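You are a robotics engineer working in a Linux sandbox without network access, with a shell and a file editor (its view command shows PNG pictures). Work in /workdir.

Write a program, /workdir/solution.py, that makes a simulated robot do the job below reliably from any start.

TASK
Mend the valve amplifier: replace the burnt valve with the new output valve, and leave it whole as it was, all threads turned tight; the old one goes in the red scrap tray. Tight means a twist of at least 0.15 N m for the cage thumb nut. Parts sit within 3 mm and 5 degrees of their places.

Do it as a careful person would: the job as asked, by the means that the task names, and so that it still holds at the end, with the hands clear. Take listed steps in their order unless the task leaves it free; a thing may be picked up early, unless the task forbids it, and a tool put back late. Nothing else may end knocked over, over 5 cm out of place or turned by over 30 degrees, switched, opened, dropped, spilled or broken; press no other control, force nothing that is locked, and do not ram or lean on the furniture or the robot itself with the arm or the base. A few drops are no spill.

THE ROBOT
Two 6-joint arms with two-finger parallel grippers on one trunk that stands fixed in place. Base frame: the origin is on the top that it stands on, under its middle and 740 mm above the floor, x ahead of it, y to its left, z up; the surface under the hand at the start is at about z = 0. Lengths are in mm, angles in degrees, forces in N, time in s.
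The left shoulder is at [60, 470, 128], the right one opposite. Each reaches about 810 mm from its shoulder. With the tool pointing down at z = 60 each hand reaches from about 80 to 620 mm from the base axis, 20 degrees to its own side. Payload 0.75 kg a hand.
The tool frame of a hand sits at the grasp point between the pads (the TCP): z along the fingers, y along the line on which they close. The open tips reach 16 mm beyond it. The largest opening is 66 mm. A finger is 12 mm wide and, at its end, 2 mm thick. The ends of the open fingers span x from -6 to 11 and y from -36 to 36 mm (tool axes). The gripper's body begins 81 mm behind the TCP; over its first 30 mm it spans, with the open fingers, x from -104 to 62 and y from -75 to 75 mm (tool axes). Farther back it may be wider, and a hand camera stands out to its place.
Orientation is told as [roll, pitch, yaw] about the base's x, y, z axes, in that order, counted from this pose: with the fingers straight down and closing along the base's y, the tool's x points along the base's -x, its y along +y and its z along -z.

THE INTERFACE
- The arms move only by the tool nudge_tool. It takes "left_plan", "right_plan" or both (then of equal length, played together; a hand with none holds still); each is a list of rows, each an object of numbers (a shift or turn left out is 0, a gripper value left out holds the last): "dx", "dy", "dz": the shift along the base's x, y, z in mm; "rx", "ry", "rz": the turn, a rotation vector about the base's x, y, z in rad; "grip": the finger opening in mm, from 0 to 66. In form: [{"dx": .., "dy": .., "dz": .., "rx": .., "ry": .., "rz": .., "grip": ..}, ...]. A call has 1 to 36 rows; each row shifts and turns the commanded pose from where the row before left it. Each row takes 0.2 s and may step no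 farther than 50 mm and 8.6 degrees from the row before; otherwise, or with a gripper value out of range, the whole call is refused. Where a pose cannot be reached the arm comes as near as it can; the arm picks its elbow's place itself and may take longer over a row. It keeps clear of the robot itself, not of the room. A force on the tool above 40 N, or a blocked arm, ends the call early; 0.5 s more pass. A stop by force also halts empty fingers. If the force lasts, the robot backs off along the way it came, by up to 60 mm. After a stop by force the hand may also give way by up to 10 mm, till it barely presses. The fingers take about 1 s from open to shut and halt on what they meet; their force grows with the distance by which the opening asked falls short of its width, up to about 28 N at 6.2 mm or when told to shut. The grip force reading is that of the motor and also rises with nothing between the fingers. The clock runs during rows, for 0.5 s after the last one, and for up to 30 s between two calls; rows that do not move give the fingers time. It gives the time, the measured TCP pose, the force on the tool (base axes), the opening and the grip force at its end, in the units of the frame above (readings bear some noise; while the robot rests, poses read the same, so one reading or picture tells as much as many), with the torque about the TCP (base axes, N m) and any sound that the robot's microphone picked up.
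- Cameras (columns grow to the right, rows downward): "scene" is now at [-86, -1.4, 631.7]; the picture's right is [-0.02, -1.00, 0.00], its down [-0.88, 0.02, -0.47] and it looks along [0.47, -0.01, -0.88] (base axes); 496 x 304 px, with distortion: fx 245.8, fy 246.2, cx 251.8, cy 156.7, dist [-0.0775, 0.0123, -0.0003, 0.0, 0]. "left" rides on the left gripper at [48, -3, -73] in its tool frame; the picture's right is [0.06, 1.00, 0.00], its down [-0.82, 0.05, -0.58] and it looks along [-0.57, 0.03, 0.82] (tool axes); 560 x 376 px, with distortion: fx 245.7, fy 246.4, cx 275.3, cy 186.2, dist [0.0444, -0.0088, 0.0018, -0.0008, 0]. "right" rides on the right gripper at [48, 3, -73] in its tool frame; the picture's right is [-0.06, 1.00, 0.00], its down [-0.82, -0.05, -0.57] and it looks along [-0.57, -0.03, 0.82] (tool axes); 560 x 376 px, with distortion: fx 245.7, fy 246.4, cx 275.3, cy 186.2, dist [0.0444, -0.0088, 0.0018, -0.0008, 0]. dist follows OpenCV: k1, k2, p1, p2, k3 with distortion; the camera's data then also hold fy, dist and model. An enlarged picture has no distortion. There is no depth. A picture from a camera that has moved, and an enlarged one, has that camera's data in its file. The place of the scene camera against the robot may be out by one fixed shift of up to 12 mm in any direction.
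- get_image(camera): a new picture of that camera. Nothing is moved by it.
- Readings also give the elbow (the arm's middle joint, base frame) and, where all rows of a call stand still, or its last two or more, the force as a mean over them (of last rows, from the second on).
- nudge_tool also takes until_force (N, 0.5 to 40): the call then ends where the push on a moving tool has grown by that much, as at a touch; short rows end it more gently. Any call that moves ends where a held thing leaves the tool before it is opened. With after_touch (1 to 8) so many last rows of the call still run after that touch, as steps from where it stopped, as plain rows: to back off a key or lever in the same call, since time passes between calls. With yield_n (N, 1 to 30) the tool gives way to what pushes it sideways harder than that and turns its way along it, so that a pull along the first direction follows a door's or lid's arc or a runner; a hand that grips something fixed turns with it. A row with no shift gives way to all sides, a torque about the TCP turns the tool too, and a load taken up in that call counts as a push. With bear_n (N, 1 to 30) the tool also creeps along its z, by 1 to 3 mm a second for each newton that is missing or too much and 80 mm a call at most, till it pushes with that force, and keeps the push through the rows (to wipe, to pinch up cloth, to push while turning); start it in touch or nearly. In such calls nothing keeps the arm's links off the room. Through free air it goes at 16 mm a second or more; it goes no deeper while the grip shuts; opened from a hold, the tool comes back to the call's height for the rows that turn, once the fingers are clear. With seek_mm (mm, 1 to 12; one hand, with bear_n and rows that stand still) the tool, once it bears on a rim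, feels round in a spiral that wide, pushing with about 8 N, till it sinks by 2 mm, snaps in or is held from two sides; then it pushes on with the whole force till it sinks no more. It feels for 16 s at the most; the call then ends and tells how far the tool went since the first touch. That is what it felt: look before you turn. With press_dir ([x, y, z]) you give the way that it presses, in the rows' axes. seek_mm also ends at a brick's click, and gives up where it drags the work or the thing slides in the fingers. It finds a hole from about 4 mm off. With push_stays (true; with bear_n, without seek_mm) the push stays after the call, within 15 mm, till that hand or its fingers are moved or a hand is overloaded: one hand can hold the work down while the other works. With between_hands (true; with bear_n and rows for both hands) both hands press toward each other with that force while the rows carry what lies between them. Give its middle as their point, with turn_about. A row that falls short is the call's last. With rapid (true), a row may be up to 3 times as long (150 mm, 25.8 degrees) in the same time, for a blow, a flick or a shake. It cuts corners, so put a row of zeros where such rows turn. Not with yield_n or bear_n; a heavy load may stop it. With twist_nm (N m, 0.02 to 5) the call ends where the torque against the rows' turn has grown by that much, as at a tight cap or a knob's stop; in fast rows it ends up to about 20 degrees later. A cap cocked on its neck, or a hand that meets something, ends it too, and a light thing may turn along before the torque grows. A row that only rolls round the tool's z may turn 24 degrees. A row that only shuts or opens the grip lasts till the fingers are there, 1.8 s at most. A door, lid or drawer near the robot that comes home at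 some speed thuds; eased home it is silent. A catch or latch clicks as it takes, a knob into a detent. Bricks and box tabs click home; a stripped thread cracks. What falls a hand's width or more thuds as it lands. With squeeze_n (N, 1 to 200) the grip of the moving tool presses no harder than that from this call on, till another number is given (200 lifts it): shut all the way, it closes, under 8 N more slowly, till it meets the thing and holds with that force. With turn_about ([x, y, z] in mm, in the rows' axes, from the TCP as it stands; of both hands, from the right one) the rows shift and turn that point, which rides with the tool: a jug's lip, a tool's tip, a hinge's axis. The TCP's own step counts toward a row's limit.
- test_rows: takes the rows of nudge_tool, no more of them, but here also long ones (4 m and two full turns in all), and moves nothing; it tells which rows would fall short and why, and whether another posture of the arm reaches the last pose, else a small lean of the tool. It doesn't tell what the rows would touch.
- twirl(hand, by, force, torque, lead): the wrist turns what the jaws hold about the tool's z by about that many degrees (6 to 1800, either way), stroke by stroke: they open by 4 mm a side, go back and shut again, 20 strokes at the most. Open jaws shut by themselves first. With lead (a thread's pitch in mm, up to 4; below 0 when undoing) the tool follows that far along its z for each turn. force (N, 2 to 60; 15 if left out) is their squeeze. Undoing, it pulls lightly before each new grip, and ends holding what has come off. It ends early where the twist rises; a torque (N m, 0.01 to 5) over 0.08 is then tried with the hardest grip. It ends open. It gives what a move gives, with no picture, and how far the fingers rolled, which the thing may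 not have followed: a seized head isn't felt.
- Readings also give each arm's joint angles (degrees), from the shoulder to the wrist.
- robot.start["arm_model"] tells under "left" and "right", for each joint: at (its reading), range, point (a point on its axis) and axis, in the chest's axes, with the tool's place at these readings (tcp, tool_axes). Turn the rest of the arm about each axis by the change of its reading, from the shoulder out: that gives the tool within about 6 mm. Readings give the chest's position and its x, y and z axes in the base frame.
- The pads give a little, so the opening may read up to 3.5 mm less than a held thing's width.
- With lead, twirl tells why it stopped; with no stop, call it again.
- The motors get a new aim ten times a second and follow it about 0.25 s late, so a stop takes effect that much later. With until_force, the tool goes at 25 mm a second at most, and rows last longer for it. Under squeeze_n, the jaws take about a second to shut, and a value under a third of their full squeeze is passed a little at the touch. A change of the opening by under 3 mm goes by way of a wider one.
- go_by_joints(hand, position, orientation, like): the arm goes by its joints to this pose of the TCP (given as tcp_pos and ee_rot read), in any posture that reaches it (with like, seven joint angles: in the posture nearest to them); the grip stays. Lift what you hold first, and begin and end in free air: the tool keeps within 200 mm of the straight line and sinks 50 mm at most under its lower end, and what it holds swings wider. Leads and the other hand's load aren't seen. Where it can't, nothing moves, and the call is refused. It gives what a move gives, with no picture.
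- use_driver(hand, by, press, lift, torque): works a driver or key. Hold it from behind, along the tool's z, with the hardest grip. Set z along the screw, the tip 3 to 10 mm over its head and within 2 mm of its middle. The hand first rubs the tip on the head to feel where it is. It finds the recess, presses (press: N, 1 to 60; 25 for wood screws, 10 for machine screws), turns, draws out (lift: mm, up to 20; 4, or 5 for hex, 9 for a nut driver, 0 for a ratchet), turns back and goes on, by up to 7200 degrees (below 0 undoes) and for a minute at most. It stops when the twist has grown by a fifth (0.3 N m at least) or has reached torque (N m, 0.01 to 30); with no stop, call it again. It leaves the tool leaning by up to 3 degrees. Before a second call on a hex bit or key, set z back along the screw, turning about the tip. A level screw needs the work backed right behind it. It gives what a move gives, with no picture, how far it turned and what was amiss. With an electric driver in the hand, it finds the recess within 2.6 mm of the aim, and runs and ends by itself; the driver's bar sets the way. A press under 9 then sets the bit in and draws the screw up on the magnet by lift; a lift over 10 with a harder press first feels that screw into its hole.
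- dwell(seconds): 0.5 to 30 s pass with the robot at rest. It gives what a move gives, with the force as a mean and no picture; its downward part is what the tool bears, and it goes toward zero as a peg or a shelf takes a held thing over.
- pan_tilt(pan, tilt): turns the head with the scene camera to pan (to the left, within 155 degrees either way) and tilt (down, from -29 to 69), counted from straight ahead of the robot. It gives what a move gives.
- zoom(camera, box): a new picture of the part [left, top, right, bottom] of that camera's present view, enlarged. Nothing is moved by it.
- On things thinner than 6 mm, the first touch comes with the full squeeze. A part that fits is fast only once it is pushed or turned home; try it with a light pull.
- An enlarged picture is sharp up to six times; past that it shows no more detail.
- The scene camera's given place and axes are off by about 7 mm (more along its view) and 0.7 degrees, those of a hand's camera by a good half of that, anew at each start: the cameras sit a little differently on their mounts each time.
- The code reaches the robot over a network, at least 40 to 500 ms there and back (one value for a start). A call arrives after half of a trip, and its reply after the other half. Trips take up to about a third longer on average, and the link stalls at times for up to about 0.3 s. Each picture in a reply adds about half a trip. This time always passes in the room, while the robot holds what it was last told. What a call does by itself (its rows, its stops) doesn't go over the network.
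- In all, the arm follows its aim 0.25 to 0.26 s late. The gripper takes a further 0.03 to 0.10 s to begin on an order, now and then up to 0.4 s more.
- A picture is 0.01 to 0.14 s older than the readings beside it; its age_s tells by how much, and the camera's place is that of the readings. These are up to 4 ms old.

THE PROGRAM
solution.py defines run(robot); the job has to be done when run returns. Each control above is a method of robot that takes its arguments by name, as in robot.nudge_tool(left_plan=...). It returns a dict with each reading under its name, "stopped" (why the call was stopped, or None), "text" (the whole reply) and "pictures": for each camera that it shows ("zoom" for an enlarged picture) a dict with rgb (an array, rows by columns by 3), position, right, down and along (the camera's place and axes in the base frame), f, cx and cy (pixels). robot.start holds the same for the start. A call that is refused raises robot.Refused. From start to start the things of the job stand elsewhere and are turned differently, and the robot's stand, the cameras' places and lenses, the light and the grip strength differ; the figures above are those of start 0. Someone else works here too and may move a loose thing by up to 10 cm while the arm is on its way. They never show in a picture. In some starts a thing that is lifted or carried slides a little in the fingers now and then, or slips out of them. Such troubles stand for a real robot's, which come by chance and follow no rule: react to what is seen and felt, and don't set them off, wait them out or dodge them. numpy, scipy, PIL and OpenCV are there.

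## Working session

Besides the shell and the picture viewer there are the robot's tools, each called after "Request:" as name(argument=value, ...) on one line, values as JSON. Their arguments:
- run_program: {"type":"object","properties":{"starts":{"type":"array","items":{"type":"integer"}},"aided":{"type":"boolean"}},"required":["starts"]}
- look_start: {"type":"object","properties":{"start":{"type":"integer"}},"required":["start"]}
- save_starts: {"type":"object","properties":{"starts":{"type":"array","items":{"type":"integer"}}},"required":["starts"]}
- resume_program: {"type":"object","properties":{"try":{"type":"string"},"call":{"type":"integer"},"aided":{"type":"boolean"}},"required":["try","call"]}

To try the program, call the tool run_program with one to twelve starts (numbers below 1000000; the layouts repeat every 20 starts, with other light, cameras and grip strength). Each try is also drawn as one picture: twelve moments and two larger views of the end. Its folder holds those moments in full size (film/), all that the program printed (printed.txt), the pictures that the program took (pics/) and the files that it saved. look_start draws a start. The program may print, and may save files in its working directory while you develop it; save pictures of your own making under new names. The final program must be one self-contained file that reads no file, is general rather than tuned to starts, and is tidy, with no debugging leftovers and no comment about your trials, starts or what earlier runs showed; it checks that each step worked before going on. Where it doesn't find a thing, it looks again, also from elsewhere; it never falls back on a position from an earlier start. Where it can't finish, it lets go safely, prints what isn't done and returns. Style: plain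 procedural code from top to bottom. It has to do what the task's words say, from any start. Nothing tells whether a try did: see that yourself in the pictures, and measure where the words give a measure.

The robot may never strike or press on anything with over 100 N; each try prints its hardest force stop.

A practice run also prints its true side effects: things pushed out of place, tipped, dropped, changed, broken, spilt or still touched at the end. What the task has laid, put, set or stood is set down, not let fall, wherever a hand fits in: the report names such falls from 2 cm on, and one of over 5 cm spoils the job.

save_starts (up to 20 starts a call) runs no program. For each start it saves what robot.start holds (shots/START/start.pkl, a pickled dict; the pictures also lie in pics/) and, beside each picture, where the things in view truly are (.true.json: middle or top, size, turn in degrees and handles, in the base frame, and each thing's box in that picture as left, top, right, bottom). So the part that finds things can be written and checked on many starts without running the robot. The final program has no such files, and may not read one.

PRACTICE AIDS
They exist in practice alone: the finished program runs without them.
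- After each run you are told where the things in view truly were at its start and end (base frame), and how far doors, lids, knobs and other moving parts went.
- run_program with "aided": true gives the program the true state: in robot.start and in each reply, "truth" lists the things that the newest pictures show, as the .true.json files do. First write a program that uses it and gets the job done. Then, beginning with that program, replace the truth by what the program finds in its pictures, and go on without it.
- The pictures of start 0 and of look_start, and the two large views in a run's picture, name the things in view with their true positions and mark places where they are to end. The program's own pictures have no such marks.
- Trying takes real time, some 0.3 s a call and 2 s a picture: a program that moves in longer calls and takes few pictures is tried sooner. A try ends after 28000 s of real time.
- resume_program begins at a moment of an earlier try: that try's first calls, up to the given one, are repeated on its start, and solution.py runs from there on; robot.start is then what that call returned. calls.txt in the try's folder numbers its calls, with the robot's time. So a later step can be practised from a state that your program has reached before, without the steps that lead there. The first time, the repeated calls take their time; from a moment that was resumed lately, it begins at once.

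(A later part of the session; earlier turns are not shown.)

```bash
cd /workdir; cat dev/p1_base.py
```

```text
import itertools

import cv2
import numpy as np
from scipy.sparse.csgraph import dijkstra
from scipy.spatial.transform import Rotation as Rot

S = {}                                   # everything that is learnt during one run
SIDE = {'left': 1, 'right': -1}
OTHER = {'left': 'right', 'right': 'left'}
DEG = np.pi / 180
UP = np.array([0., 0., 1.])
FINGERS_DOWN = np.diag([-1., 1., -1.])
JOINTS = [0, 1, 3, 4, 5, 6]


class Missed(Exception):
    """A step did not work out."""


# ---------------------------------------------------------------- frames

def frame(p=(0, 0, 0), R=np.eye(3)):
    T = np.eye(4)
    T[:3, :3], T[:3, 3] = R, p
    return T


def turn(v):
    return Rot.from_rotvec(np.array(v, float)).as_matrix()


def inv(T):
    return frame(-T[:3, :3].T @ T[:3, 3], T[:3, :3].T)


def put(T, P):
    return np.asarray(P, float) @ T[:3, :3].T + T[:3, 3]


def shifted(T, x, pivot=None):
    """T shifted by x[:3] and turned by the rotation vector x[3:] about the pivot."""
    pivot = T[:3, 3] if pivot is None else pivot
    R = turn(x[3:])
    return frame(pivot + R @ (T[:3, 3] - pivot) + x[:3], R @ T[:3, :3])


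def between(A, B):
    """The shift and the turn that take A to B."""
    return np.r_[B[:3, 3] - A[:3, 3], Rot.from_matrix(B[:3, :3] @ A[:3, :3].T).as_rotvec()]


def raised(T, dz):
    return frame(T[:3, 3] + dz * UP, T[:3, :3])


def upright(p, yaw):
    """Tool pose with the fingers straight down."""
    return frame(p, turn(UP * yaw * DEG) @ FINGERS_DOWN)


def wrap(angle):
    return (angle + 180) % 360 - 180


def yaw_of(T):
    """Turn of a thing, or of a tool that points down, about the vertical."""
    return np.degrees(np.arctan2(-T[0, 1], T[1, 1]))


def spread(mm, degrees):
    return np.diag(np.r_[np.ones(3) * mm, np.ones(3) * np.multiply(degrees, DEG)] ** 2)


def lattice(*axes):
    return np.stack(np.meshgrid(*[np.atleast_1d(a) for a in axes], indexing='ij'), -1).reshape(-1, len(axes)) * 1.


def span(half, step):
    return np.arange(-half, half + step / 2, step)


# ---------------------------------------------------------------- pictures

def make_view(picture):
    R = Rot.from_matrix(np.array([picture['right'], picture['down'], picture['along']], float).T).as_matrix()
    rgb = np.ascontiguousarray(picture['rgb'])
    return dict(T=frame(picture['position'], R), f=np.array([picture['f'], picture.get('fy', picture['f'])]),
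                c=np.array([picture['cx'], picture['cy']]), dist=np.array(picture.get('dist', np.zeros(5)), float),
                rgb=rgb, im=16 * np.sqrt(cv2.GaussianBlur(rgb.astype(np.float32), (0, 0), 0.6) + 4),
                hidden=np.zeros(rgb.shape[:2], bool))


def project(view, P):
    q = (np.asarray(P, float) - view['T'][:3, 3]) @ view['T'][:3, :3]
    depth = np.maximum(q[..., 2], 0.45 * np.hypot(q[..., 0], q[..., 1]) + 1e-6)
    x, y = q[..., 0] / depth, q[..., 1] / depth
    k1, k2, p1, p2, k3 = view['dist']
    r = x * x + y * y
    g = 1 + r * (k1 + r * (k2 + r * k3))
    return np.stack([x * g + 2 * p1 * x * y + p2 * (r + 2 * x * x),
                     y * g + p1 * (r + 2 * y * y) + 2 * p2 * x * y], -1) * view['f'] + view['c']


def sample(image, uv):
    uv = np.asarray(uv, np.float32)
    flat = uv.reshape(-1, uv.shape[-2], 2)
    out = cv2.remap(image, flat[..., 0], flat[..., 1], cv2.INTER_LINEAR, borderMode=cv2.BORDER_REPLICATE)
    return out.reshape(uv.shape[:-1] + image.shape[2:])


def in_sight(view, uv, margin=3):
    h, w = view['hidden'].shape
    u, v = uv[..., 0], uv[..., 1]
    inside = (u > margin) & (u < w - 1 - margin) & (v > margin) & (v < h - 1 - margin)
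    return inside & ~view['hidden'][np.clip(v, 0, h - 1).astype(int), np.clip(u, 0, w - 1).astype(int)]


def hide(view, P, margin=4):
    """Leaves out of the view what lies behind the hull of the points P."""
    mask = np.zeros(view['hidden'].shape, np.uint8)
    cv2.fillConvexPoly(mask, cv2.convexHull(np.round(project(view, P)).astype(np.int32)), 1)
    view['hidden'] = view['hidden'] | (cv2.dilate(mask, np.ones((2 * margin + 1,) * 2)) > 0)


# ---------------------------------------------------------------- shapes: rows of edge points and their directions

def line(a, b, n):
    a, b = np.array(a, float), np.array(b, float)
    t = (np.arange(n) + 0.5) / n
    return np.c_[a + t[:, None] * (b - a), np.tile((b - a) / np.linalg.norm(b - a), (n, 1))]


def ring(centre, r, n, start=0., sweep=360.):
    a = (start + sweep * (np.arange(n) + 0.5) / n) * DEG
    return np.c_[centre[0] + r * np.cos(a), centre[1] + r * np.sin(a), np.full(n, float(centre[2])),
                 -np.sin(a), np.cos(a), np.zeros(n)]


def oblong(x0, x1, y0, y1, z, nx, ny, cut=2):
    return ([line((x, y0 + cut, z), (x, y1 - cut, z), ny) for x in (x0, x1)]
            + [line((x0 + cut, y, z), (x1 - cut, y, z), nx) for y in (y0, y1)])


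def corners(box):
    return np.array([[x, y, z] for x in box[0:2] for y in box[2:4] for z in box[4:6]], float)


def unblocked(E, eye, boxes):
    """The edge points that no box (x0, x1, y0, y1, z0, z1) hides from the eye."""
    boxes = np.array(boxes, float)[:, None]
    d = eye - E[:, :3]
    d = np.where(np.abs(d) < 1e-6, 1e-6, d)
    a, b = (boxes[..., 0::2] + 1.2 - E[:, :3]) / d, (boxes[..., 1::2] - 1.2 - E[:, :3]) / d
    near, far = np.minimum(a, b).max(-1), np.maximum(a, b).min(-1)
    return E[~((near < far) & (far > 0) & (near < 1)).any(0)]


STUD_Y, VALVE_Y, DECK, SLOT_PITCH = 122., 54., 56., 11.
TRANSFORMERS = ((84.45, 114.5, 46.3, 130., DECK, 123.), (84.35, 114.3, -51., 14.8, DECK, 111.))
AMP_BOXES = ((-36, 132, -150, 150, 3, 55), (70, 129, 56, 119, DECK, 114), (72, 125, -43, 6, DECK, 104),
             (88, 112, -97, -73, DECK, 110), (92, 108, -135, -119, DECK, 101)) + TRANSFORMERS
KNOBS = (-52, -36, -135, 10, 12, 42)
SEATS = {'cage': frame((0, 0, DECK)), 'burnt valve': frame((0, 0, 57)), 'new valve': frame((0, 0, 57)),
         'left nut': frame((0, STUD_Y, 58)), 'right nut': frame((0, -STUD_Y, 58))}


def mounted(name):
    return np.array_equal(S['at'].get(name), SEATS.get(name, 0))


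def cage_edges():
    E = oblong(-27.1, 27.1, -80.1, 80.1, 96, 12, 36, 5) + oblong(-27.1, 27.1, -80.1, 80.1, 81.1, 8, 24, 5)
    for s in (1, -1):
        E += [line((x, s * 84, 0.6), (x, s * 131, 0.6), 12) for x in (-13.25, 13.25)]
        E.append(line((-9, s * 136.3, 0.6), (9, s * 136.3, 0.6), 6))
    return np.vstack(E)


def amp_shape(eye):
    """The amplifier, with the parts that are on it now; the origin is on the table under the middle socket."""
    E = oblong(-35.8, 132.5, -150, 150, 55.2, 40, 70) + oblong(-35.8, 132.5, -150, 150, 3.4, 20, 35)
    E += [ring((x, y, DECK), 3.45, 12) for x in (-27.45, 124.15) for y in (-141.25, 141.25)]
    for x0, x1, y0, y1, _, top in TRANSFORMERS:
        E += oblong(x0, x1, y0, y1, top, 7, 18)
        E += [line((x, y, 60), (x, y, top - 2), 10) for x in (x0, x1) for y in (y0, y1)]
    E += [ring((100.3, -84.3, 111.8), 14.6, 24), ring((100.6, -127.3, 102.4), 10.3, 16)]
    boxes = list(AMP_BOXES)
    if mounted('cage'):
        E.append(cage_edges() + [0, 0, DECK, 0, 0, 0])
        boxes.append((-27, 27, -80, 80, DECK, 152))
    else:
        middle = [0] * (mounted('burnt valve') or mounted('new valve'))
        boxes += [(-15, 15, y - 15, y + 15, DECK, 143) for y in [-VALVE_Y, VALVE_Y] + middle]
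    for hand, s in SIDE.items():
        if mounted(hand + ' nut'):
            E.append(ring((0, s * STUD_Y, 76.3), 11.9, 32))
            boxes.append((-11, 11, s * STUD_Y - 11, s * STUD_Y + 11, 66, 76))
    return unblocked(np.vstack(E), eye, boxes)


def cage_shape(eye):
    """The cage with its rim and the slots in its top; a slot's near edge is the cleaner one."""
    E = [line((-15, y + side, 96), (15, y + side, 96), 6 if side * (eye[1] - y) > 0 else 2)
         for y in span(66, SLOT_PITCH) for side in (-2, 2)]
    E += [line((-22, y, 96), (22, y, 96), 14) for y in (-80.1, 80.1)] + oblong(-27.1, 27.1, -80.1, 80.1, 0, 8, 24, 5)
    return unblocked(np.vstack(E + [cage_edges()]), eye, [(-27, 27, -80, 80, 0, 96)])


def tray_shape(eye):
    E = oblong(-49.7, 49.7, -74.7, 74.7, 34, 24, 36, 12) + oblong(-50, 50, -75, 75, 0, 16, 24, 12)
    return unblocked(np.vstack(E), eye, [(-50, 50, -75, 75, 0, 34)])


def outline(eye, solid):
    """The outline of a convex body that is round about its z, given by its profile (r, z) from the bottom up."""
    far, side, path = np.hypot(eye[0], eye[1]), np.arctan2(eye[1], eye[0]), []
    for (r0, z0), (r1, z1) in zip([(0, solid[0][1])] + solid, solid + [(0, solid[-1][1])]):
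        facing = np.arccos(np.clip((r0 * (z1 - z0) + (r1 - r0) * (eye[2] - z0)) / ((z1 - z0) * far + 1e-9), -1, 1))
        path += [(facing, r0, z0), (facing, r1, z1)]
    path = np.array(path)
    way = np.r_[0, np.cumsum(np.hypot(np.diff(path[:, 0]) * path[1:, 1], np.hypot(*np.diff(path[:, 1:], axis=0).T)))]
    a, r, z = (np.interp(np.arange(1, way[-1], 2)[:, None] + [0, .01], way, column) for column in path.T)
    P = np.vstack([np.dstack([r * np.cos(side + s * a), r * np.sin(side + s * a), z])[np.sin(a[:, 0]) > 1e-6]
                   for s in (1, -1)])
    return np.c_[P[:, 0], 100 * (P[:, 1] - P[:, 0])]


def round_shape(eye, solids, rings):
    """Edges of a thing that is round about its z: the outlines of its solid parts, and rings (r, z) that show on it."""
    E = np.vstack([outline(eye, solid) for solid in solids])
    E = np.vstack([E[~np.isin(E[:, 2], [z for _, z in rings])]] + [ring((0, 0, z), r, 40) for r, z in rings])
    way = (eye - E[:, :3]) / np.linalg.norm(eye - E[:, :3], axis=1)[:, None]
    P = E[:, None, :3] + way[:, None] * np.geomspace(1, 90, 40)[:, None]
    inside = [np.hypot(P[..., 0], P[..., 1]) < np.interp(P[..., 2], *np.array(solid).T[::-1], 0, 0) - 0.4
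              for solid in solids]
    return E[~np.any(inside, (0, 2))]


def nut_shape(eye):
    return round_shape(eye, [[(7, 0), (7, 10)], [(11.9, 10.5), (11.9, 18.3)]], [(7, 0), (11.9, 10.5), (11.9, 18.3)])


VALVE_BASE, VALVE_TOP = [(15.9, 14), (15.9, 33)], [(14.75, 74), (13.2, 81), (8.05, 85.7)]


def valve_shape(eye):
    """The origin is at the tip of the spigot, and the white stripe faces -x. Two discs show through the glass."""
    return round_shape(eye, [VALVE_BASE, [(12.6, 68), (14.75, 72.9)] + VALVE_TOP],
                       [(15.9, 33), (14.4, 33.7), (12.6, 39.65), (12.6, 68), (14.75, 72.9), (8.05, 85.7)])


def burnt_shape(eye):
    """The glass of the burnt valve is brown, under a long white top."""
    return round_shape(eye, [VALVE_BASE, [(14.4, 33.7), (14.4, 63.75)], [(14.75, 63.75)] + VALVE_TOP],
                       [(14.4, 33.7), (14.75, 63.75)])


def finger_shape(gap):
    E = []
    for s in (1, -1):
        E += [line((7.7, s * (gap / 2 + .1), 16), (0.1, s * gap / 2, 15.45), 10),
              line((-0.88, s * (gap / 2 - .05), 15.4), (-22.93, s * (gap / 2 + 6.08), -45), 40)[1:],
              line((8.63, s * (gap / 2 + 1.93), 16), (15.96, s * (gap / 2 + 17.22), -20), 30)[1:]]
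    return np.vstack(E)


FINGERTIPS = np.array([4., 0., 16.])
FINGER_HULL = np.array([[9, 0, 16], [-1, 0, 16], [9, 2, 16], [-28, 7.6, -60], [16, 17.2, -20], [22, 45, -45],
                        [0, 45, -62], [0, 7.6, -62]])


def hoops(*sizes):
    return np.vstack([ring((0, 0, z), r, 8, 22.5)[:, :3] for r, z in sizes])


# For each kind of thing: its edges, points on its outside, the boxes that it fills and their rounding, the tilts at
# which it can rest and at which it may be set down, the height at which it is gripped, where that point then lies in
# the tool's frame, how far the fingers go down round it, the opening before and after, its weight, the points that
# have to meet their places, and how far one picture can be trusted on its height and tilt.
KINDS = {
    'nut': dict(shape=nut_shape, hull=hoops((7, 0), (12, 10), (12, 19)), boxes=[(-4, 4, -4, 4, 6, 12)], rounding=8,
                tilts=(0, 64, 90, 180), set_downs=(0, 12, 64, 90, 100, 180), grip=14.5, pad=(1.5, 0, 9), depth=20,
                wide=36, width=22.4, weight=0.4, tips=[(0, 0, 0), (0, 0, 10)], trust=0.05),
    'valve': dict(shape=valve_shape, hull=hoops((4, 0), (16, 14), (16, 34), (15, 55), (15, 76), (8, 86)),
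                  boxes=[(0, 0, 0, 0, 16, 72)], rounding=16,
                  tilts=(0, 92), set_downs=(0, 92), grip=66, pad=(1.5, 0, 8), depth=36, wide=42, width=27.6, weight=0.4,
                  tips=[(0, 0, 0), (0, 0, 20)], trust=1),
    'cage': dict(shape=cage_shape, hull=np.vstack([lattice((-27, 27), span(80, 32), (0, 48, 96)),
                                                   lattice((-13, 13), (-136, -110, 110, 136), 0)]),
                 boxes=[(-27, 27, -80, 80, 0, 96), (-13, 13, -136, 136, 0, 2)], rounding=0,
                 tilts=(0, 90), set_downs=(0,), grip=88.5, pad=(0, 0, 5), depth=27, wide=66, width=53.4, weight=2,
                 tips=[(0, STUD_Y, 0), (0, -STUD_Y, 0)], trust=1),
    'tray': dict(shape=tray_shape, hull=corners((-50, 50, -75, 75, 0, 34)), rounding=0, tilts=(0,), trust=1,
                 boxes=[(-50, 50, -75, 75, 0, 4), (-50, -45, -75, 75, 0, 34), (45, 50, -75, 75, 0, 34),
                        (-50, 50, -75, -70, 0, 34), (-50, 50, 70, 75, 0, 34)])}
KINDS['burnt valve'] = dict(KINDS['valve'], shape=burnt_shape)


def kind(name):
    return KINDS.get(name) or KINDS[name.split()[-1]]


def is_round(name):
    return name.endswith(('nut', 'valve'))


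def middle_of(name):
    return kind(name)['hull'][:, 2].max() / 2 * UP


# ---------------------------------------------------------------- fitting shapes to pictures

def picture_edges(view, T, E):
    uv = project(view, put(T, E[:, :3]))
    t = project(view, put(T, E[:, :3] + 0.5 * E[:, 3:])) - uv
    return uv, t / (np.linalg.norm(t, axis=1)[:, None] + 1e-9)


def nearest_edges(view, T, shape, reach):
    """For each edge point of the shape: the edge next to it in the picture, its normal, and a weight."""
    E = shape(put(inv(T), view['T'][:3, 3]))
    uv, t = picture_edges(view, T, E)
    ok = in_sight(view, uv)
    E, uv, t = E[ok], uv[ok], t[ok]
    n = np.c_[-t[:, 1], t[:, 0]]
    if not len(E):
        return E[:, :3], uv, n, np.zeros(0)
    s = np.arange(-reach - 1.5, reach + 1.51, 0.5)
    profile = sum(sample(view['im'], (uv + k * t)[:, None] + s[None, :, None] * n[:, None]) for k in (-1, 0, 1)) / 3
    g, s = np.linalg.norm(profile[:, 4:] - profile[:, :-4], axis=2) / 2, s[2:-2]
    peak = (g[:, 1:-1] >= g[:, :-2]) & (g[:, 1:-1] > g[:, 2:])
    merit = peak * np.sqrt(g[:, 1:-1]) * np.exp(-0.5 * (s[1:-1] / (0.7 * reach)) ** 2)
    i, k = merit.argmax(1) + 1, np.arange(len(E))
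    before, best, after = g[k, i - 1], g[k, i], g[k, i + 1]
    offset = np.clip(s[i] + 0.25 * (before - after) / np.minimum(before - 2 * best + after, -1e-6), -reach, reach)
    return E[:, :3], uv + offset[:, None] * n, n, np.clip((best - 2) / 8, 0, 1) * (merit.max(1) > 0)


def fit(views, shape, T0, cov, pivot=None, reaches=(8, 5, 3, 2, 2), x=np.zeros(6)):
    """Pose of a shape from its edges in the views, with T0 and cov as what was known before.
    Gives the pose, its step x from T0, the share of edges that match, and the information of the pictures."""
    L = np.linalg.cholesky(cov + spread(1e-4, 1e-4))
    z = np.linalg.solve(L, x)
    for reach in reaches:
        found = [(view,) + nearest_edges(view, shifted(T0, L @ z, pivot), shape, reach) for view in views]
        weight = np.concatenate([f[4] for f in found])
        if len(weight) < 12:
            return dict(T=T0, x=np.zeros(6), score=0., count=0, info=np.zeros((6, 6)))

        def misses(step):
            T = shifted(T0, step, pivot)
            return np.concatenate([((project(v, put(T, P)) - uv) * n).sum(1) for v, P, uv, n, _ in found])

        for _ in range(3):
            r = misses(L @ z)
            J = np.stack([(misses(L @ z + e * h) - r) / h for e, h in zip(np.eye(6), [.01] * 3 + [1e-4] * 3)], 1)
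            W = weight / (1 + (r / (0.25 * reach)) ** 2) ** 2 / 2
            info = J.T @ (J * W[:, None])
            z = z - np.linalg.solve(L.T @ info @ L + np.eye(6), L.T @ J.T @ (W * r) + z)
    match = weight * np.exp(-misses(L @ z) ** 2)
    return dict(T=shifted(T0, L @ z, pivot), x=L @ z, score=match.mean(), count=len(weight), info=info)


def edge_maps(view):
    """For twelve directions: how much of an edge of that direction lies near each pixel."""
    im = cv2.GaussianBlur(view['im'], (0, 0), 0.8)
    gx, gy = cv2.Sobel(im, -1, 1, 0) / 8, cv2.Sobel(im, -1, 0, 1) / 8
    maps = []
    for a in np.arange(12) * np.pi / 12:
        along = np.linalg.norm(gx * np.cos(a) + gy * np.sin(a), axis=2)
        across = np.linalg.norm(gy * np.cos(a) - gx * np.sin(a), axis=2)
        m = np.clip((across - 2 * along - 1) / 5, 0, 1).astype(np.float32)
        m[view['hidden']] = 0.1
        m = cv2.GaussianBlur(cv2.dilate(m, np.ones((3, 3))), (0, 0), 1.5)
        maps.append(m - 0.5 * cv2.GaussianBlur(m, (0, 0), 12))
    return np.pad(np.array(maps), ((0, 0), (1, 1), (1, 1)))


def best_steps(view, shape, T0, steps, pivot, apart, n, maps=None):
    """The n steps from T0, a way apart, at which the shape lies best on the picture's edges, each with its merit."""
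    maps = edge_maps(view) if maps is None else maps
    E = shape(put(inv(T0), view['T'][:3, 3]))
    E = E[::len(E) // 200 + 1]
    P, D = put(T0, E[:, :3]) - pivot, E[:, 3:] @ T0[:3, :3].T
    merit = []
    for part in np.array_split(steps, len(steps) // 1500 + 1):
        R = Rot.from_rotvec(part[:, 3:]).as_matrix().transpose(0, 2, 1)
        Q = P @ R + pivot + part[:, None, :3]
        uv = project(view, Q)
        t = project(view, Q + 0.5 * D @ R) - uv
        way = np.round(np.arctan2(t[..., 1], t[..., 0]) * 12 / np.pi).astype(int) % 12
        merit.append(maps[way, np.clip(uv[..., 1] + 1.5, 0, maps.shape[1] - 1).astype(int),
                          np.clip(uv[..., 0] + 1.5, 0, maps.shape[2] - 1).astype(int)].sum(1) / np.sqrt(len(E) + 1))
    merit, best = np.concatenate(merit), []
    for _ in range(n):
        best.append((merit.max(), steps[merit.argmax()]))
        merit[np.linalg.norm((steps - best[-1][1]) / apart, axis=1) < 1] = -np.inf
    return best
```

```bash
cd /workdir; cat dev/p2_arm.py dev/p3_move.py
```

```text
# ---------------------------------------------------------------- the arms, and where their hands truly are

# The errors of an arm: joint offsets, the shift and turn of its foot and of its tool, and what is left locally.
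ERROR_SIZES = np.r_[np.array([1.5, 1.5, 1.5, 3.5, 3, 3]) * DEG, [10] * 3, [1 * DEG] * 3, [1] * 3, [.3 * DEG] * 3,
                    [1] * 3, [.25 * DEG] * 3]
POSE_WEIGHTS = np.array([1, 1, 1, 150, 150, 150])


def chain(hand, q):
    """For rows of joint angles (rad): the axes and points of the six joints, and the tool's pose as it is read."""
    arm, q = S[hand]['model'], np.atleast_2d(q)
    T, axes, points = np.tile(np.eye(4), (len(q), 1, 1)), [], []
    for axis, point, angle in zip(arm['axis'], arm['point'], (q - arm['at']).T):
        axes.append(T[:, :3, :3] @ axis)
        points.append(T[:, :3, :3] @ point + T[:, :3, 3])
        K, joint = np.cross(np.eye(3), axis), np.tile(np.eye(4), (len(q), 1, 1))
        joint[:, :3, :3] += np.sin(angle)[:, None, None] * K + (1 - np.cos(angle))[:, None, None] * (K @ K)
        joint[:, :3, 3] = point - joint[:, :3, :3] @ point
        T = T @ joint
    return np.stack(axes, 1), np.stack(points, 1), T @ arm['tool']


def reading(hand, q):
    return chain(hand, q)[2][0]


def true_chain(hand, q):
    """The same as chain, with the arm's errors as they are known, in the amplifier's frame."""
    errors = S[hand]['errors']
    axes, points, T = chain(hand, q + errors[:6])
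    foot = shifted(np.eye(4), errors[6:12], S[hand]['model']['point'][0])
    T = foot @ T @ frame(errors[12:15], turn(errors[15:18]))
    T[:, :3, 3] += errors[18:21]
    T[:, :3, :3] = turn(errors[21:24]) @ T[:, :3, :3]
    foot = inv(S['amp']) @ foot
    return axes @ foot[:3, :3].T, put(foot, points), inv(S['amp']) @ T


def tool(hand):
    """The best guess at the true pose of the tool, in the amplifier's frame."""
    return true_chain(hand, S[hand]['q'])[2][0]


def solve(hand, T, q, model=true_chain):
    """The joint angles near q at which the tool is at T, or None."""
    for _ in range(40):
        axes, points, now = (part[0] for part in model(hand, q))
        miss = between(now, T) * POSE_WEIGHTS
        if np.linalg.norm(miss) < 0.02:
            return q
        J = np.vstack([np.cross(axes, now[:3, 3] - points).T, axes.T]) * POSE_WEIGHTS[:, None]
        q = q + np.linalg.solve(J.T @ J + 20 * np.eye(6), J.T @ miss) / max(1, np.linalg.norm(miss) / 80)
    return None


def note_reading(hand, T):
    rough = np.array(S['now'][hand + '_joint angles'])[JOINTS] * DEG
    q = solve(hand, T, rough, chain)
    S[hand]['q'] = rough if q is None or np.abs(q - rough).max() > 0.1 else q


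def call(name, **arguments):
    reply = getattr(S['robot'], name)(**arguments)
    sounds = ' '.join(row for row in reply['text'].splitlines() if row.startswith('heard'))
    S['valves_out'] += sounds.count('pop') - sounds.count('snap')
    if 'left_tcp_pos' in reply:
        before, S['now'] = S.get('now'), reply
        for hand in SIDE:
            if not before or any(before[hand + key] != reply[hand + key] for key in ('_tcp_pos', '_ee_rot')):
                R = Rot.from_euler('xyz', reply[hand + '_ee_rot'], degrees=True).as_matrix() @ FINGERS_DOWN
                note_reading(hand, frame(reply[hand + '_tcp_pos'] + S[hand]['bias'], R))
    return reply


def gap(hand):
    return S['now'][hand + '_finger_gap']


def nominal_mount(hand):
    s = SIDE[hand]
    axes = [[0.0599 * s, 0.9982, 0], [-0.8168, 0.049 * s, -0.575], [-0.574, 0.0344 * s, 0.8182]]
    return frame((47.7, -2.9 * s, -73.9), Rot.from_matrix(np.array(axes).T).as_matrix())


def look(hand):
    """A picture of a hand's camera, placed in the tool's frame."""
    H = S[hand]
    view = make_view(call('get_image', camera=hand)['pictures'][hand])
    read = view['T'] @ inv(nominal_mount(hand))
    note_reading(hand, read)
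    H['bias'] = H['bias'] + 0.4 * np.clip(read[:3, 3] - S['now'][hand + '_tcp_pos'] - H['bias'], -1, 1)
    view['T'] = H['mount']
    for s in (1, -1):
        hide(view, (FINGER_HULL + [0, gap(hand) / 2, 0]) * [1, s, 1])
    other = inv(tool(hand)) @ tool(OTHER[hand])
    if np.linalg.norm(other[:3, 3]) < 350:
        for box in BODY_BOXES + ((-20, 20, -45, 45, -81, 16),):
            hide(view, put(other, corners(box)))
    return view


def placed(view, T):
    return dict(view, T=T @ view['T'])


def calibrate_camera(hand):
    """Finds the camera's place on the hand from the outline of the open fingers. Tells whether it matched."""
    view, E, mount = look(hand), finger_shape(gap(hand)), nominal_mount(hand)
    view.update(T=mount, hidden=np.zeros_like(view['hidden']))
    steps = lattice(span(10, .5), span(10, .5), span(12, 1.5), 0, 0, 0)
    best = max((fit([view], lambda eye: E, np.eye(4), spread(4, .3), mount[:3, 3], (4, 3, 2, 2), x) for _, x in
                best_steps(view, lambda eye: E, np.eye(4), steps, mount[:3, 3], (2, 2, 4, 1, 1, 1), 6)),
               key=lambda f: f['score'])
    S[hand]['mount'] = inv(best['T']) @ mount
    dbg('mount', hand, best['score'], best['x'][:3], best['x'][3:] / DEG)
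    return best['score'] > 0.75


def error_effects(hand):
    """How each error of the arm shifts and turns its tool, in the amplifier's frame."""
    axes, points, T = (part[0] for part in true_chain(hand, S[hand]['q']))
    tcp, base = T[:3, 3], np.kron(np.eye(2), S['amp'][:3, :3].T)
    lever = np.block([[np.eye(3), np.cross(np.eye(3), tcp - points[0]).T], [np.zeros((3, 3)), np.eye(3)]])
    return np.hstack([np.vstack([np.cross(axes, tcp - points).T, axes.T]), lever @ base,
                      np.kron(np.eye(2), T[:3, :3]), base])


def take_bearing(hand, view, wide=False):
    """Learns the arm's errors from the amplifier's edges in a picture of its camera. Tells whether they matched."""
    H, view = S[hand], dict(view)
    if H['held']:
        hide(view, put(H['hold'], kind(H['held'])['hull']), 8)
    way = between(H['last_bearing'], reading(hand, H['q']))
    keep = np.exp(-0.002 - np.linalg.norm(way[:3]) / 150 - np.linalg.norm(way[3:]) / 2)
    fade = np.r_[np.ones(18), np.full(6, keep)]
    H['errors'], H['last_bearing'] = H['errors'] * fade, reading(hand, H['q'])
    H['cov'] = H['cov'] * np.outer(fade, fade) + np.diag((1 - fade ** 2) * ERROR_SIZES ** 2)
    J = error_effects(hand)
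    T, cov = tool(hand), J @ H['cov'] @ J.T
    views, tcp, eye = [placed(view, T)], T[:3, 3], put(T, H['mount'][:3, 3])
    fits = [fit(views, amp_shape, np.eye(4), cov, tcp, reaches) for reaches in ((3, 2, 2), (8, 5, 3, 2, 2))]
    if max(f['score'] for f in fits) < 0.6 and fits[0]['count'] > 60 or wide:
        turns, maps, starts = lattice(0, 0, 0, *[span(9, 1) * DEG] * 3), edge_maps(view), []
        for offset in ((0, 0, 0), (9, 9, 0), (9, -9, 0), (-9, 9, 0), (-9, -9, 0)):
            steps = best_steps(views[0], amp_shape, frame(offset), turns, eye, .045, 2, maps)
            starts += [between(frame(tcp), shifted(frame(tcp + offset), x, eye)) for _, x in steps]
        fits += [fit(views, amp_shape, np.eye(4), cov, tcp, x=x) for x in starts]
    best = max(fits, key=lambda f: f['score'] - 0.01 * min(np.linalg.norm(f['x'][:3]), 10))
    good = best['score'] > 0.4 + 0.01 * min(np.linalg.norm(best['x'][:3]), 10) and best['count'] > 40
    if good:
        gain = H['cov'] @ J.T @ np.linalg.inv(cov)
        for _ in range(2):
            H['errors'] = H['errors'] + gain @ between(tool(hand), inv(best['T']) @ T)
        H['cov'] = H['cov'] - gain @ (cov - np.linalg.inv(np.linalg.inv(cov) + best['info'])) @ gain.T
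    dbg_fit('bearing ' + hand, views, amp_shape, best)
    return good


def begin(robot):
    S.clear()
    S.update(robot=robot, amp=np.eye(4), scene_fix=np.eye(4), clutter=None, lost=set(), misses=[], valves_out=0,
             at={name: T for name, T in SEATS.items() if name != 'new valve'})
    chest = np.array(robot.start['chest position'])
    for hand in SIDE:
        told = robot.start['arm_model'][hand]
        end = frame(told['tcp'] + chest, Rot.from_matrix(np.array(told['tool_axes']).T).as_matrix())
        axis, point = np.array(told['axis'])[JOINTS], np.array(told['point'])[JOINTS] + chest
        axis[5], point[5] = end[:3, 2] * np.sign(end[:3, 2] @ axis[5]), put(end, (0, 0, -95))
        model = dict(axis=axis / np.linalg.norm(axis, axis=1)[:, None], point=point, tool=end,
                     at=np.array(told['at'])[JOINTS] * DEG)
        S[hand] = dict(model=model, errors=np.zeros(24), cov=np.diag(ERROR_SIZES ** 2), mount=nominal_mount(hand),
                       bias=np.zeros(3), last_bearing=np.eye(4), sag=np.zeros(6), held=None, hold=None, aim=None,
                       nut_height=0., free_twists=[])
    call('dwell', seconds=0.5)
# ---------------------------------------------------------------- moving the soft arms

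GIVE = 1 / np.array([43, 265, 227, 10, 37, 10.4])               # of each joint, in rad for a N m
FRICTION = np.array([.26, .45, .42, .1, .1, .3]) * DEG          # how far a joint trails its aim
ARM_WEIGHT = np.array([0, 9, 9, 0, 0, 0])                       # what the motors leave uncarried, in N at the tool
TOO_FINE = np.array([.02, .06, .08, .1, .1, .15]) * DEG         # turns that are not worth trying
MOST_SAG = 2.5 * DEG
ROLL = np.eye(6)[5]


def aims_for(hand, Q, way=0., push=0.):
    """What to command for the joints to stop at Q, having turned that way, while the tool pushes down."""
    axes, points, T = chain(hand, Q)
    lever = np.cross(axes, T[:, None, :3, 3] - points)[..., 2] / 1000
    load = kind(S[hand]['held'])['weight'] if S[hand]['held'] else 0
    return Q + S[hand]['sag'] + FRICTION * way + GIVE * lever * (ARM_WEIGHT + load - push)


def rows_of(hand, plan):
    """Rows for a plan, which is a list of (joint angles, opening or None), each with the aim that it leads to."""
    rows, last = [], S[hand]['aim']
    for aim, opening in plan:
        step = between(*chain(hand, [last, aim])[2])
        most = 23.5 if np.array_equal(aim[:5], last[:5]) else 8.2
        n = int(1 + max(np.linalg.norm(step[:3]) / 47, np.linalg.norm(step[3:]) / DEG / most))
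        aims = [last + (aim - last) * k / n for k in range(n)] + [aim]
        poses = chain(hand, aims)[2]
        for k in range(n):
            row = dict(zip(('dx', 'dy', 'dz', 'rx', 'ry', 'rz'), between(poses[k], poses[k + 1]).round(7).tolist()))
            rows.append((row if opening is None else dict(row, grip=float(opening)), aims[k + 1]))
        last = aim
    return rows


def play(plans, **options):
    """Plays the plans of one hand or of both, and checks that nothing was hit or lost."""
    rows = {hand: rows_of(hand, plan) for hand, plan in plans.items()}
    n = max(map(len, rows.values()))
    for k in range(0, n, 36):
        parts = {hand: (r + [({'dx': 0.}, r[-1][1])] * (n - len(r)))[k:k + 36] for hand, r in rows.items()}
        reply = call('nudge_tool', **{h + '_plan': [row for row, _ in part] for h, part in parts.items()}, **options)
        trouble = reply['stopped'] or 'out of reach' in reply['text'] and 'a pose is out of reach'
        for hand, part in parts.items():
            S[hand]['aim'] = aims_for(hand, S[hand]['q'])[0] if trouble else part[-1][1]
        for hand in plans:
            name = S[hand]['held']
            if name and gap(hand) < 0.6 * kind(name)['width']:
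                S['at'][name], S[hand]['held'] = tool(hand) @ S[hand]['hold'], None
                S['lost'].add(name)
                raise Missed(f'the {name} slipped out of the fingers')
        if trouble:
            raise Missed(trouble)
    return reply


def set_grip(hand, opening, **options):
    return play({hand: [(S[hand]['aim'], opening)]}, **options)


def relax(hand, push=0.):
    """Takes the aim back to where the arm is, so that it no longer presses on what it touches."""
    play({hand: [(aims_for(hand, S[hand]['q'], push=push)[0], None)]})


def follow(hand, Q, opening=None, push=None):
    """Goes through the joint angles Q, a row for each. Without a push the way is free, and the arm's sag is learnt."""
    H = S[hand]
    way = np.clip(np.diff(np.vstack([H['q'], Q]), axis=0) / TOO_FINE * 2, -1, 1) * (abs(Q - H['q']) > TOO_FINE).any(0)
    aims = aims_for(hand, Q, way, (push or 0) * np.linspace(0, 1, len(Q) + 1)[1:, None])
    play({hand: [(aim, opening) for aim in aims] + [(aims[-1], None)]})
    if push is None:
        gain = np.array([.35, .5, .3, .2, .15, .2]) * abs(way[-1])
        H['sag'] = np.clip(H['sag'] + gain * np.clip(Q[-1] - H['q'], -.5 * DEG, .5 * DEG), -MOST_SAG, MOST_SAG)


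def move(hand, T, pace=8., opening=None, push=None):
    """Moves the tool straight to T, by so many mm a row."""
    start, Q = tool(hand), [S[hand]['q']]
    step = between(start, T)
    n = int(1 + max(np.linalg.norm(step[:3]) / pace, np.linalg.norm(step[3:]) / DEG / 4))
    for k in range(1, n + 1):
        Q.append(solve(hand, shifted(start, step * k / n), Q[-1]))
        if Q[-1] is None:
            raise Missed(f'the {hand} hand cannot reach')
    follow(hand, np.array(Q[1:]), opening, push)


def stray(hand, T):
    """How far the fingertips, or the tips of what they hold, are from their places for T. Height counts little."""
    H = S[hand]
    P = put(H['hold'], kind(H['held'])['tips']) if H['held'] else [(0, 20, 10), (0, -20, 10)]
    return np.linalg.norm((put(tool(hand), P) - put(T, P)) * [1, 1, 0.2], axis=1).max()


def settle(hand, T, within=0.6, tries=6):
    """Brings the tool to T exactly."""
    for _ in range(tries):
        if stray(hand, T) < within:
            break
        move(hand, T)
    dbg('settled', hand, _, stray(hand, T), between(tool(hand), T) * [1, 1, 1, 57, 57, 57])


def touch_down(hand, T, heights):
    """Lowers the tool to these heights over T in turn, till it is held up. Tells how far above T it is."""
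    for height in heights:
        move(hand, raised(T, height), 2, push=0)
        if tool(hand)[2, 3] - T[2, 3] - height > 5:
            break
    dbg('touched', hand, height, between(tool(hand), T) * [1, 1, 1, 57, 57, 57], S['now'][hand + '_force'])
    return tool(hand)[2, 3] - T[2, 3]


# ---------------------------------------------------------------- keeping clear of things

BODY_BOXES = ((-30, 30, -75, 75, -111, -81), (-104, -30, -25, 25, -140, -81), (36, 62, -21, 21, -120, -60),
              (-32, 32, -32, 32, -230, -111))
EASY_RANGE = np.array([(-170, 170), (-100, 66), (33, 152), (-70, 70), (25, 120), (-163, 163)]) * DEG
FULL_RANGE = np.array([(-174, 174), (-103, 69), (18, 160), (-80, 80), (15, 125), (-173, 173)]) * DEG
BODY_POINTS = np.vstack([lattice(*[np.linspace(a, b, 2 + (b - a) // 32) for a, b in zip(box[0::2], box[1::2])])
                         for box in BODY_BOXES])
FINGER_POINTS = np.vstack([FINGER_HULL] + [line(FINGER_HULL[a], FINGER_HULL[b], 4)[:, :3]
                                           for a, b in ((1, 3), (0, 7), (2, 4), (2, 6), (4, 5), (1, 6))])


def obstacles(hand, ignore):
    """Rows of (pose, box, rounding): the amplifier, the robot's trunk and shoulders, the other hand, loose things."""
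    amp, base = np.eye(4), inv(S['amp'])
    found = [(amp, box, 0) for box in AMP_BOXES + (KNOBS,)]
    found += [(amp, (0, 0, y, y, DECK, 128), 16) for y in (-VALVE_Y, VALVE_Y)]
    found += [(amp, (0, 0, y, y, DECK, 63), 3) for y in (-STUD_Y, STUD_Y)]
    found += [(base, (0, 0, 0, 0, 0, 30), 55), (base, (-12, 12, -12, 12, 0, 95), 27),
              (base @ frame((10, 0, 0), turn((0, -0.2, 0))), (0, 0, 0, 0, 0, 700), 29)]
    found += [(base, (20, 60, y, y, -100, 60), 95) for y in (-470, 470)]
    found += [(tool(OTHER[hand]), box, 0) for box in BODY_BOXES + ((-20, 20, -45, 45, -81, 16),)]
    for name, T in S['at'].items():
        if name not in ignore and name not in S['lost']:
            found += [(T, box, kind(name)['rounding']) for box in kind(name)['boxes']]
    return found


def room(P, blocks):
    """How far each of the points P is from the nearest obstacle, or from what else stands on the table."""
    nearest = clutter_distance(P)
    for T, box, rounding in blocks:
        Q = put(inv(T), P)
        d = np.maximum(np.array(box[0::2]) - Q, Q - np.array(box[1::2]))
        nearest = np.minimum(nearest, np.linalg.norm(np.maximum(d, 0), axis=-1) + np.minimum(d.max(-1), 0) - rounding)
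    return nearest


def clearance(hand, Q, opening, ignore=(), carried=np.zeros((0, 3)), floor=0.):
    """For rows of joint angles: the least room round the gripper, the forearm and the carried points."""
    _, joints, T = true_chain(hand, Q)
    finger, blocks = FINGER_POINTS + [0, opening / 2, 0], obstacles(hand, ignore)
    P = np.vstack([finger, finger * [1, -1, 1], BODY_POINTS, carried]) @ T[:, :3, :3].transpose(0, 2, 1)
    forearm = joints[:, 4, None] + np.linspace(0, 1, 8)[:, None] * (joints[:, 2] - joints[:, 4])[:, None]
    P += T[:, None, :3, 3]
    return np.min([room(P, blocks).min(1), P[..., 2].min(1) - floor, room(forearm, blocks).min(1) - 40], 0)


def posture(hand, T, limits=EASY_RANGE):
    """Joint angles within the limits that bring the tool to T; or None."""
    arm, q = S[hand]['model'], np.array([0, 15, 75, 0, 90, 0]) * DEG
    out, was = put(S['amp'] @ T, (0, 0, -200)) - arm['point'][1], reading(hand, q)[:3, 3] - arm['point'][1]
    if not 230 < np.linalg.norm(out) < 615:
        return None
    q[0] = arm['axis'][0, 2] * wrap((np.arctan2(out[1], out[0]) - np.arctan2(was[1], was[0])) / DEG) * DEG
    axes, _, now = (part[0] for part in true_chain(hand, q))
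    q[5] = np.arctan2(axes[5] @ np.cross(now[:3, 1], T[:3, 1]), now[:3, 1] @ T[:3, 1])
    q = solve(hand, T, q)
    if q is None:
        return None
    q[5] = wrap(q[5] / DEG) * DEG
    return q if (np.clip(q, *limits.T) == q).all() else None


def fits_at(hand, poses, opening, ignore=(), margin=4.):
    """Whether the hand reaches all these poses and has that much room there. Only the table may be nearer."""
    Q = []
    for T in poses:
        Q.append(posture(hand, T))
        if Q[-1] is None or abs(Q[-1][5] - Q[0][5]) > 2:
            return False
        if clearance(hand, Q[-1], opening, ignore, floor=1 - margin)[0] < margin:
            return False
    return True


def eased(hand, stops, pace):
    """Joint angles, row by row, that lead gently from stop to stop."""
    Q = []
    for a, b in zip(stops, stops[1:]):
        far = np.linalg.norm(between(*chain(hand, [a, b])[2])[:3])
        t = np.linspace(0, 1, int(2 + 1.5 * max(far / pace, np.abs(b - a).max() / DEG / 7)))[1:, None]
        Q.append(a + (b - a) * t * t * (3 - 2 * t))
    return np.vstack(Q)


def way_points(hand, goal, top):
    """Joint angles for places round the two ends of a way and round its middle, up to well over the height top."""
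    found = []
    for q, wide in ((S[hand]['q'], 70), (goal, 70), ((S[hand]['q'] + goal) / 2, 140)):
        T = true_chain(hand, q)[2][0]
        heights = np.r_[np.arange(top - 60, T[2, 3], -60), top + np.array([0, 35, 80, 140])]
        found += [solve(hand, frame(T[:3, 3] * [1, 1, 0] + shift, T[:3, :3]), q)
                  for shift in lattice(span(wide, 70), span(wide, 70), heights)]
    return [q for q in found if q is not None and (np.clip(q, *FULL_RANGE.T) == q).all()]


def clear_way(hand, goal, opening, margin):
    """The stops of a short way to the joint angles goal that keeps that margin, but for its tight ends; or None."""
    H = S[hand]
    carried = put(H['hold'], kind(H['held'])['hull']) if H['held'] else np.zeros((0, 3))
    stops = np.array([H['q'], goal])
    ends, at_ends = true_chain(hand, stops)[2][:, :3, 3], clearance(hand, stops, opening, carried=carried)

    def is_clear(Q):
        far = np.linalg.norm(true_chain(hand, Q)[2][:, None, :3, 3] - ends, axis=2)
        return clearance(hand, Q, opening, carried=carried) > np.minimum((at_ends + 0.2 * far).min(1) - 2, margin)

    if not is_clear(eased(hand, stops, 18)).all():
        more = np.array(way_points(hand, goal, ends[:, 2].max()) + [goal])
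        stops = np.vstack([stops, more[is_clear(more)]])
    places = np.c_[true_chain(hand, stops)[2][:, :3, 3], 60 * stops]
    cost, checked = 30 + np.linalg.norm(places[:, None] - places, axis=2), set()
    for _ in range(1500):
        onward, way = dijkstra(cost, indices=1, return_predecessors=True)[1], [0]
        if onward[0] < 0:
            break
        while way[-1] != 1:
            way.append(onward[way[-1]])
        for a, b in zip(way, way[1:]):
            if (a, b) not in checked and not is_clear(eased(hand, stops[[a, b]], 18)).all():
                cost[a, b] = cost[b, a] = np.inf
                break
            checked.add((a, b))
        else:
            dbg('travel', hand, _, places[way[1:], :3].round().tolist(), 'ends', at_ends, margin)
            return stops[way]
    return None


def travel(hand, T, opening=None):
    """Goes to T by a short way that is clear."""
    goal = posture(hand, T, FULL_RANGE)
    if goal is None:
        raise Missed(f'the {hand} hand cannot reach')
    for margin in (14, 3):
        stops = clear_way(hand, goal, max(gap(hand), opening or 0), margin)
        if stops is not None:
            return follow(hand, eased(hand, stops, 20 if S[hand]['held'] else 32), opening)
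    raise Missed(f'the {hand} hand finds no clear way')
```

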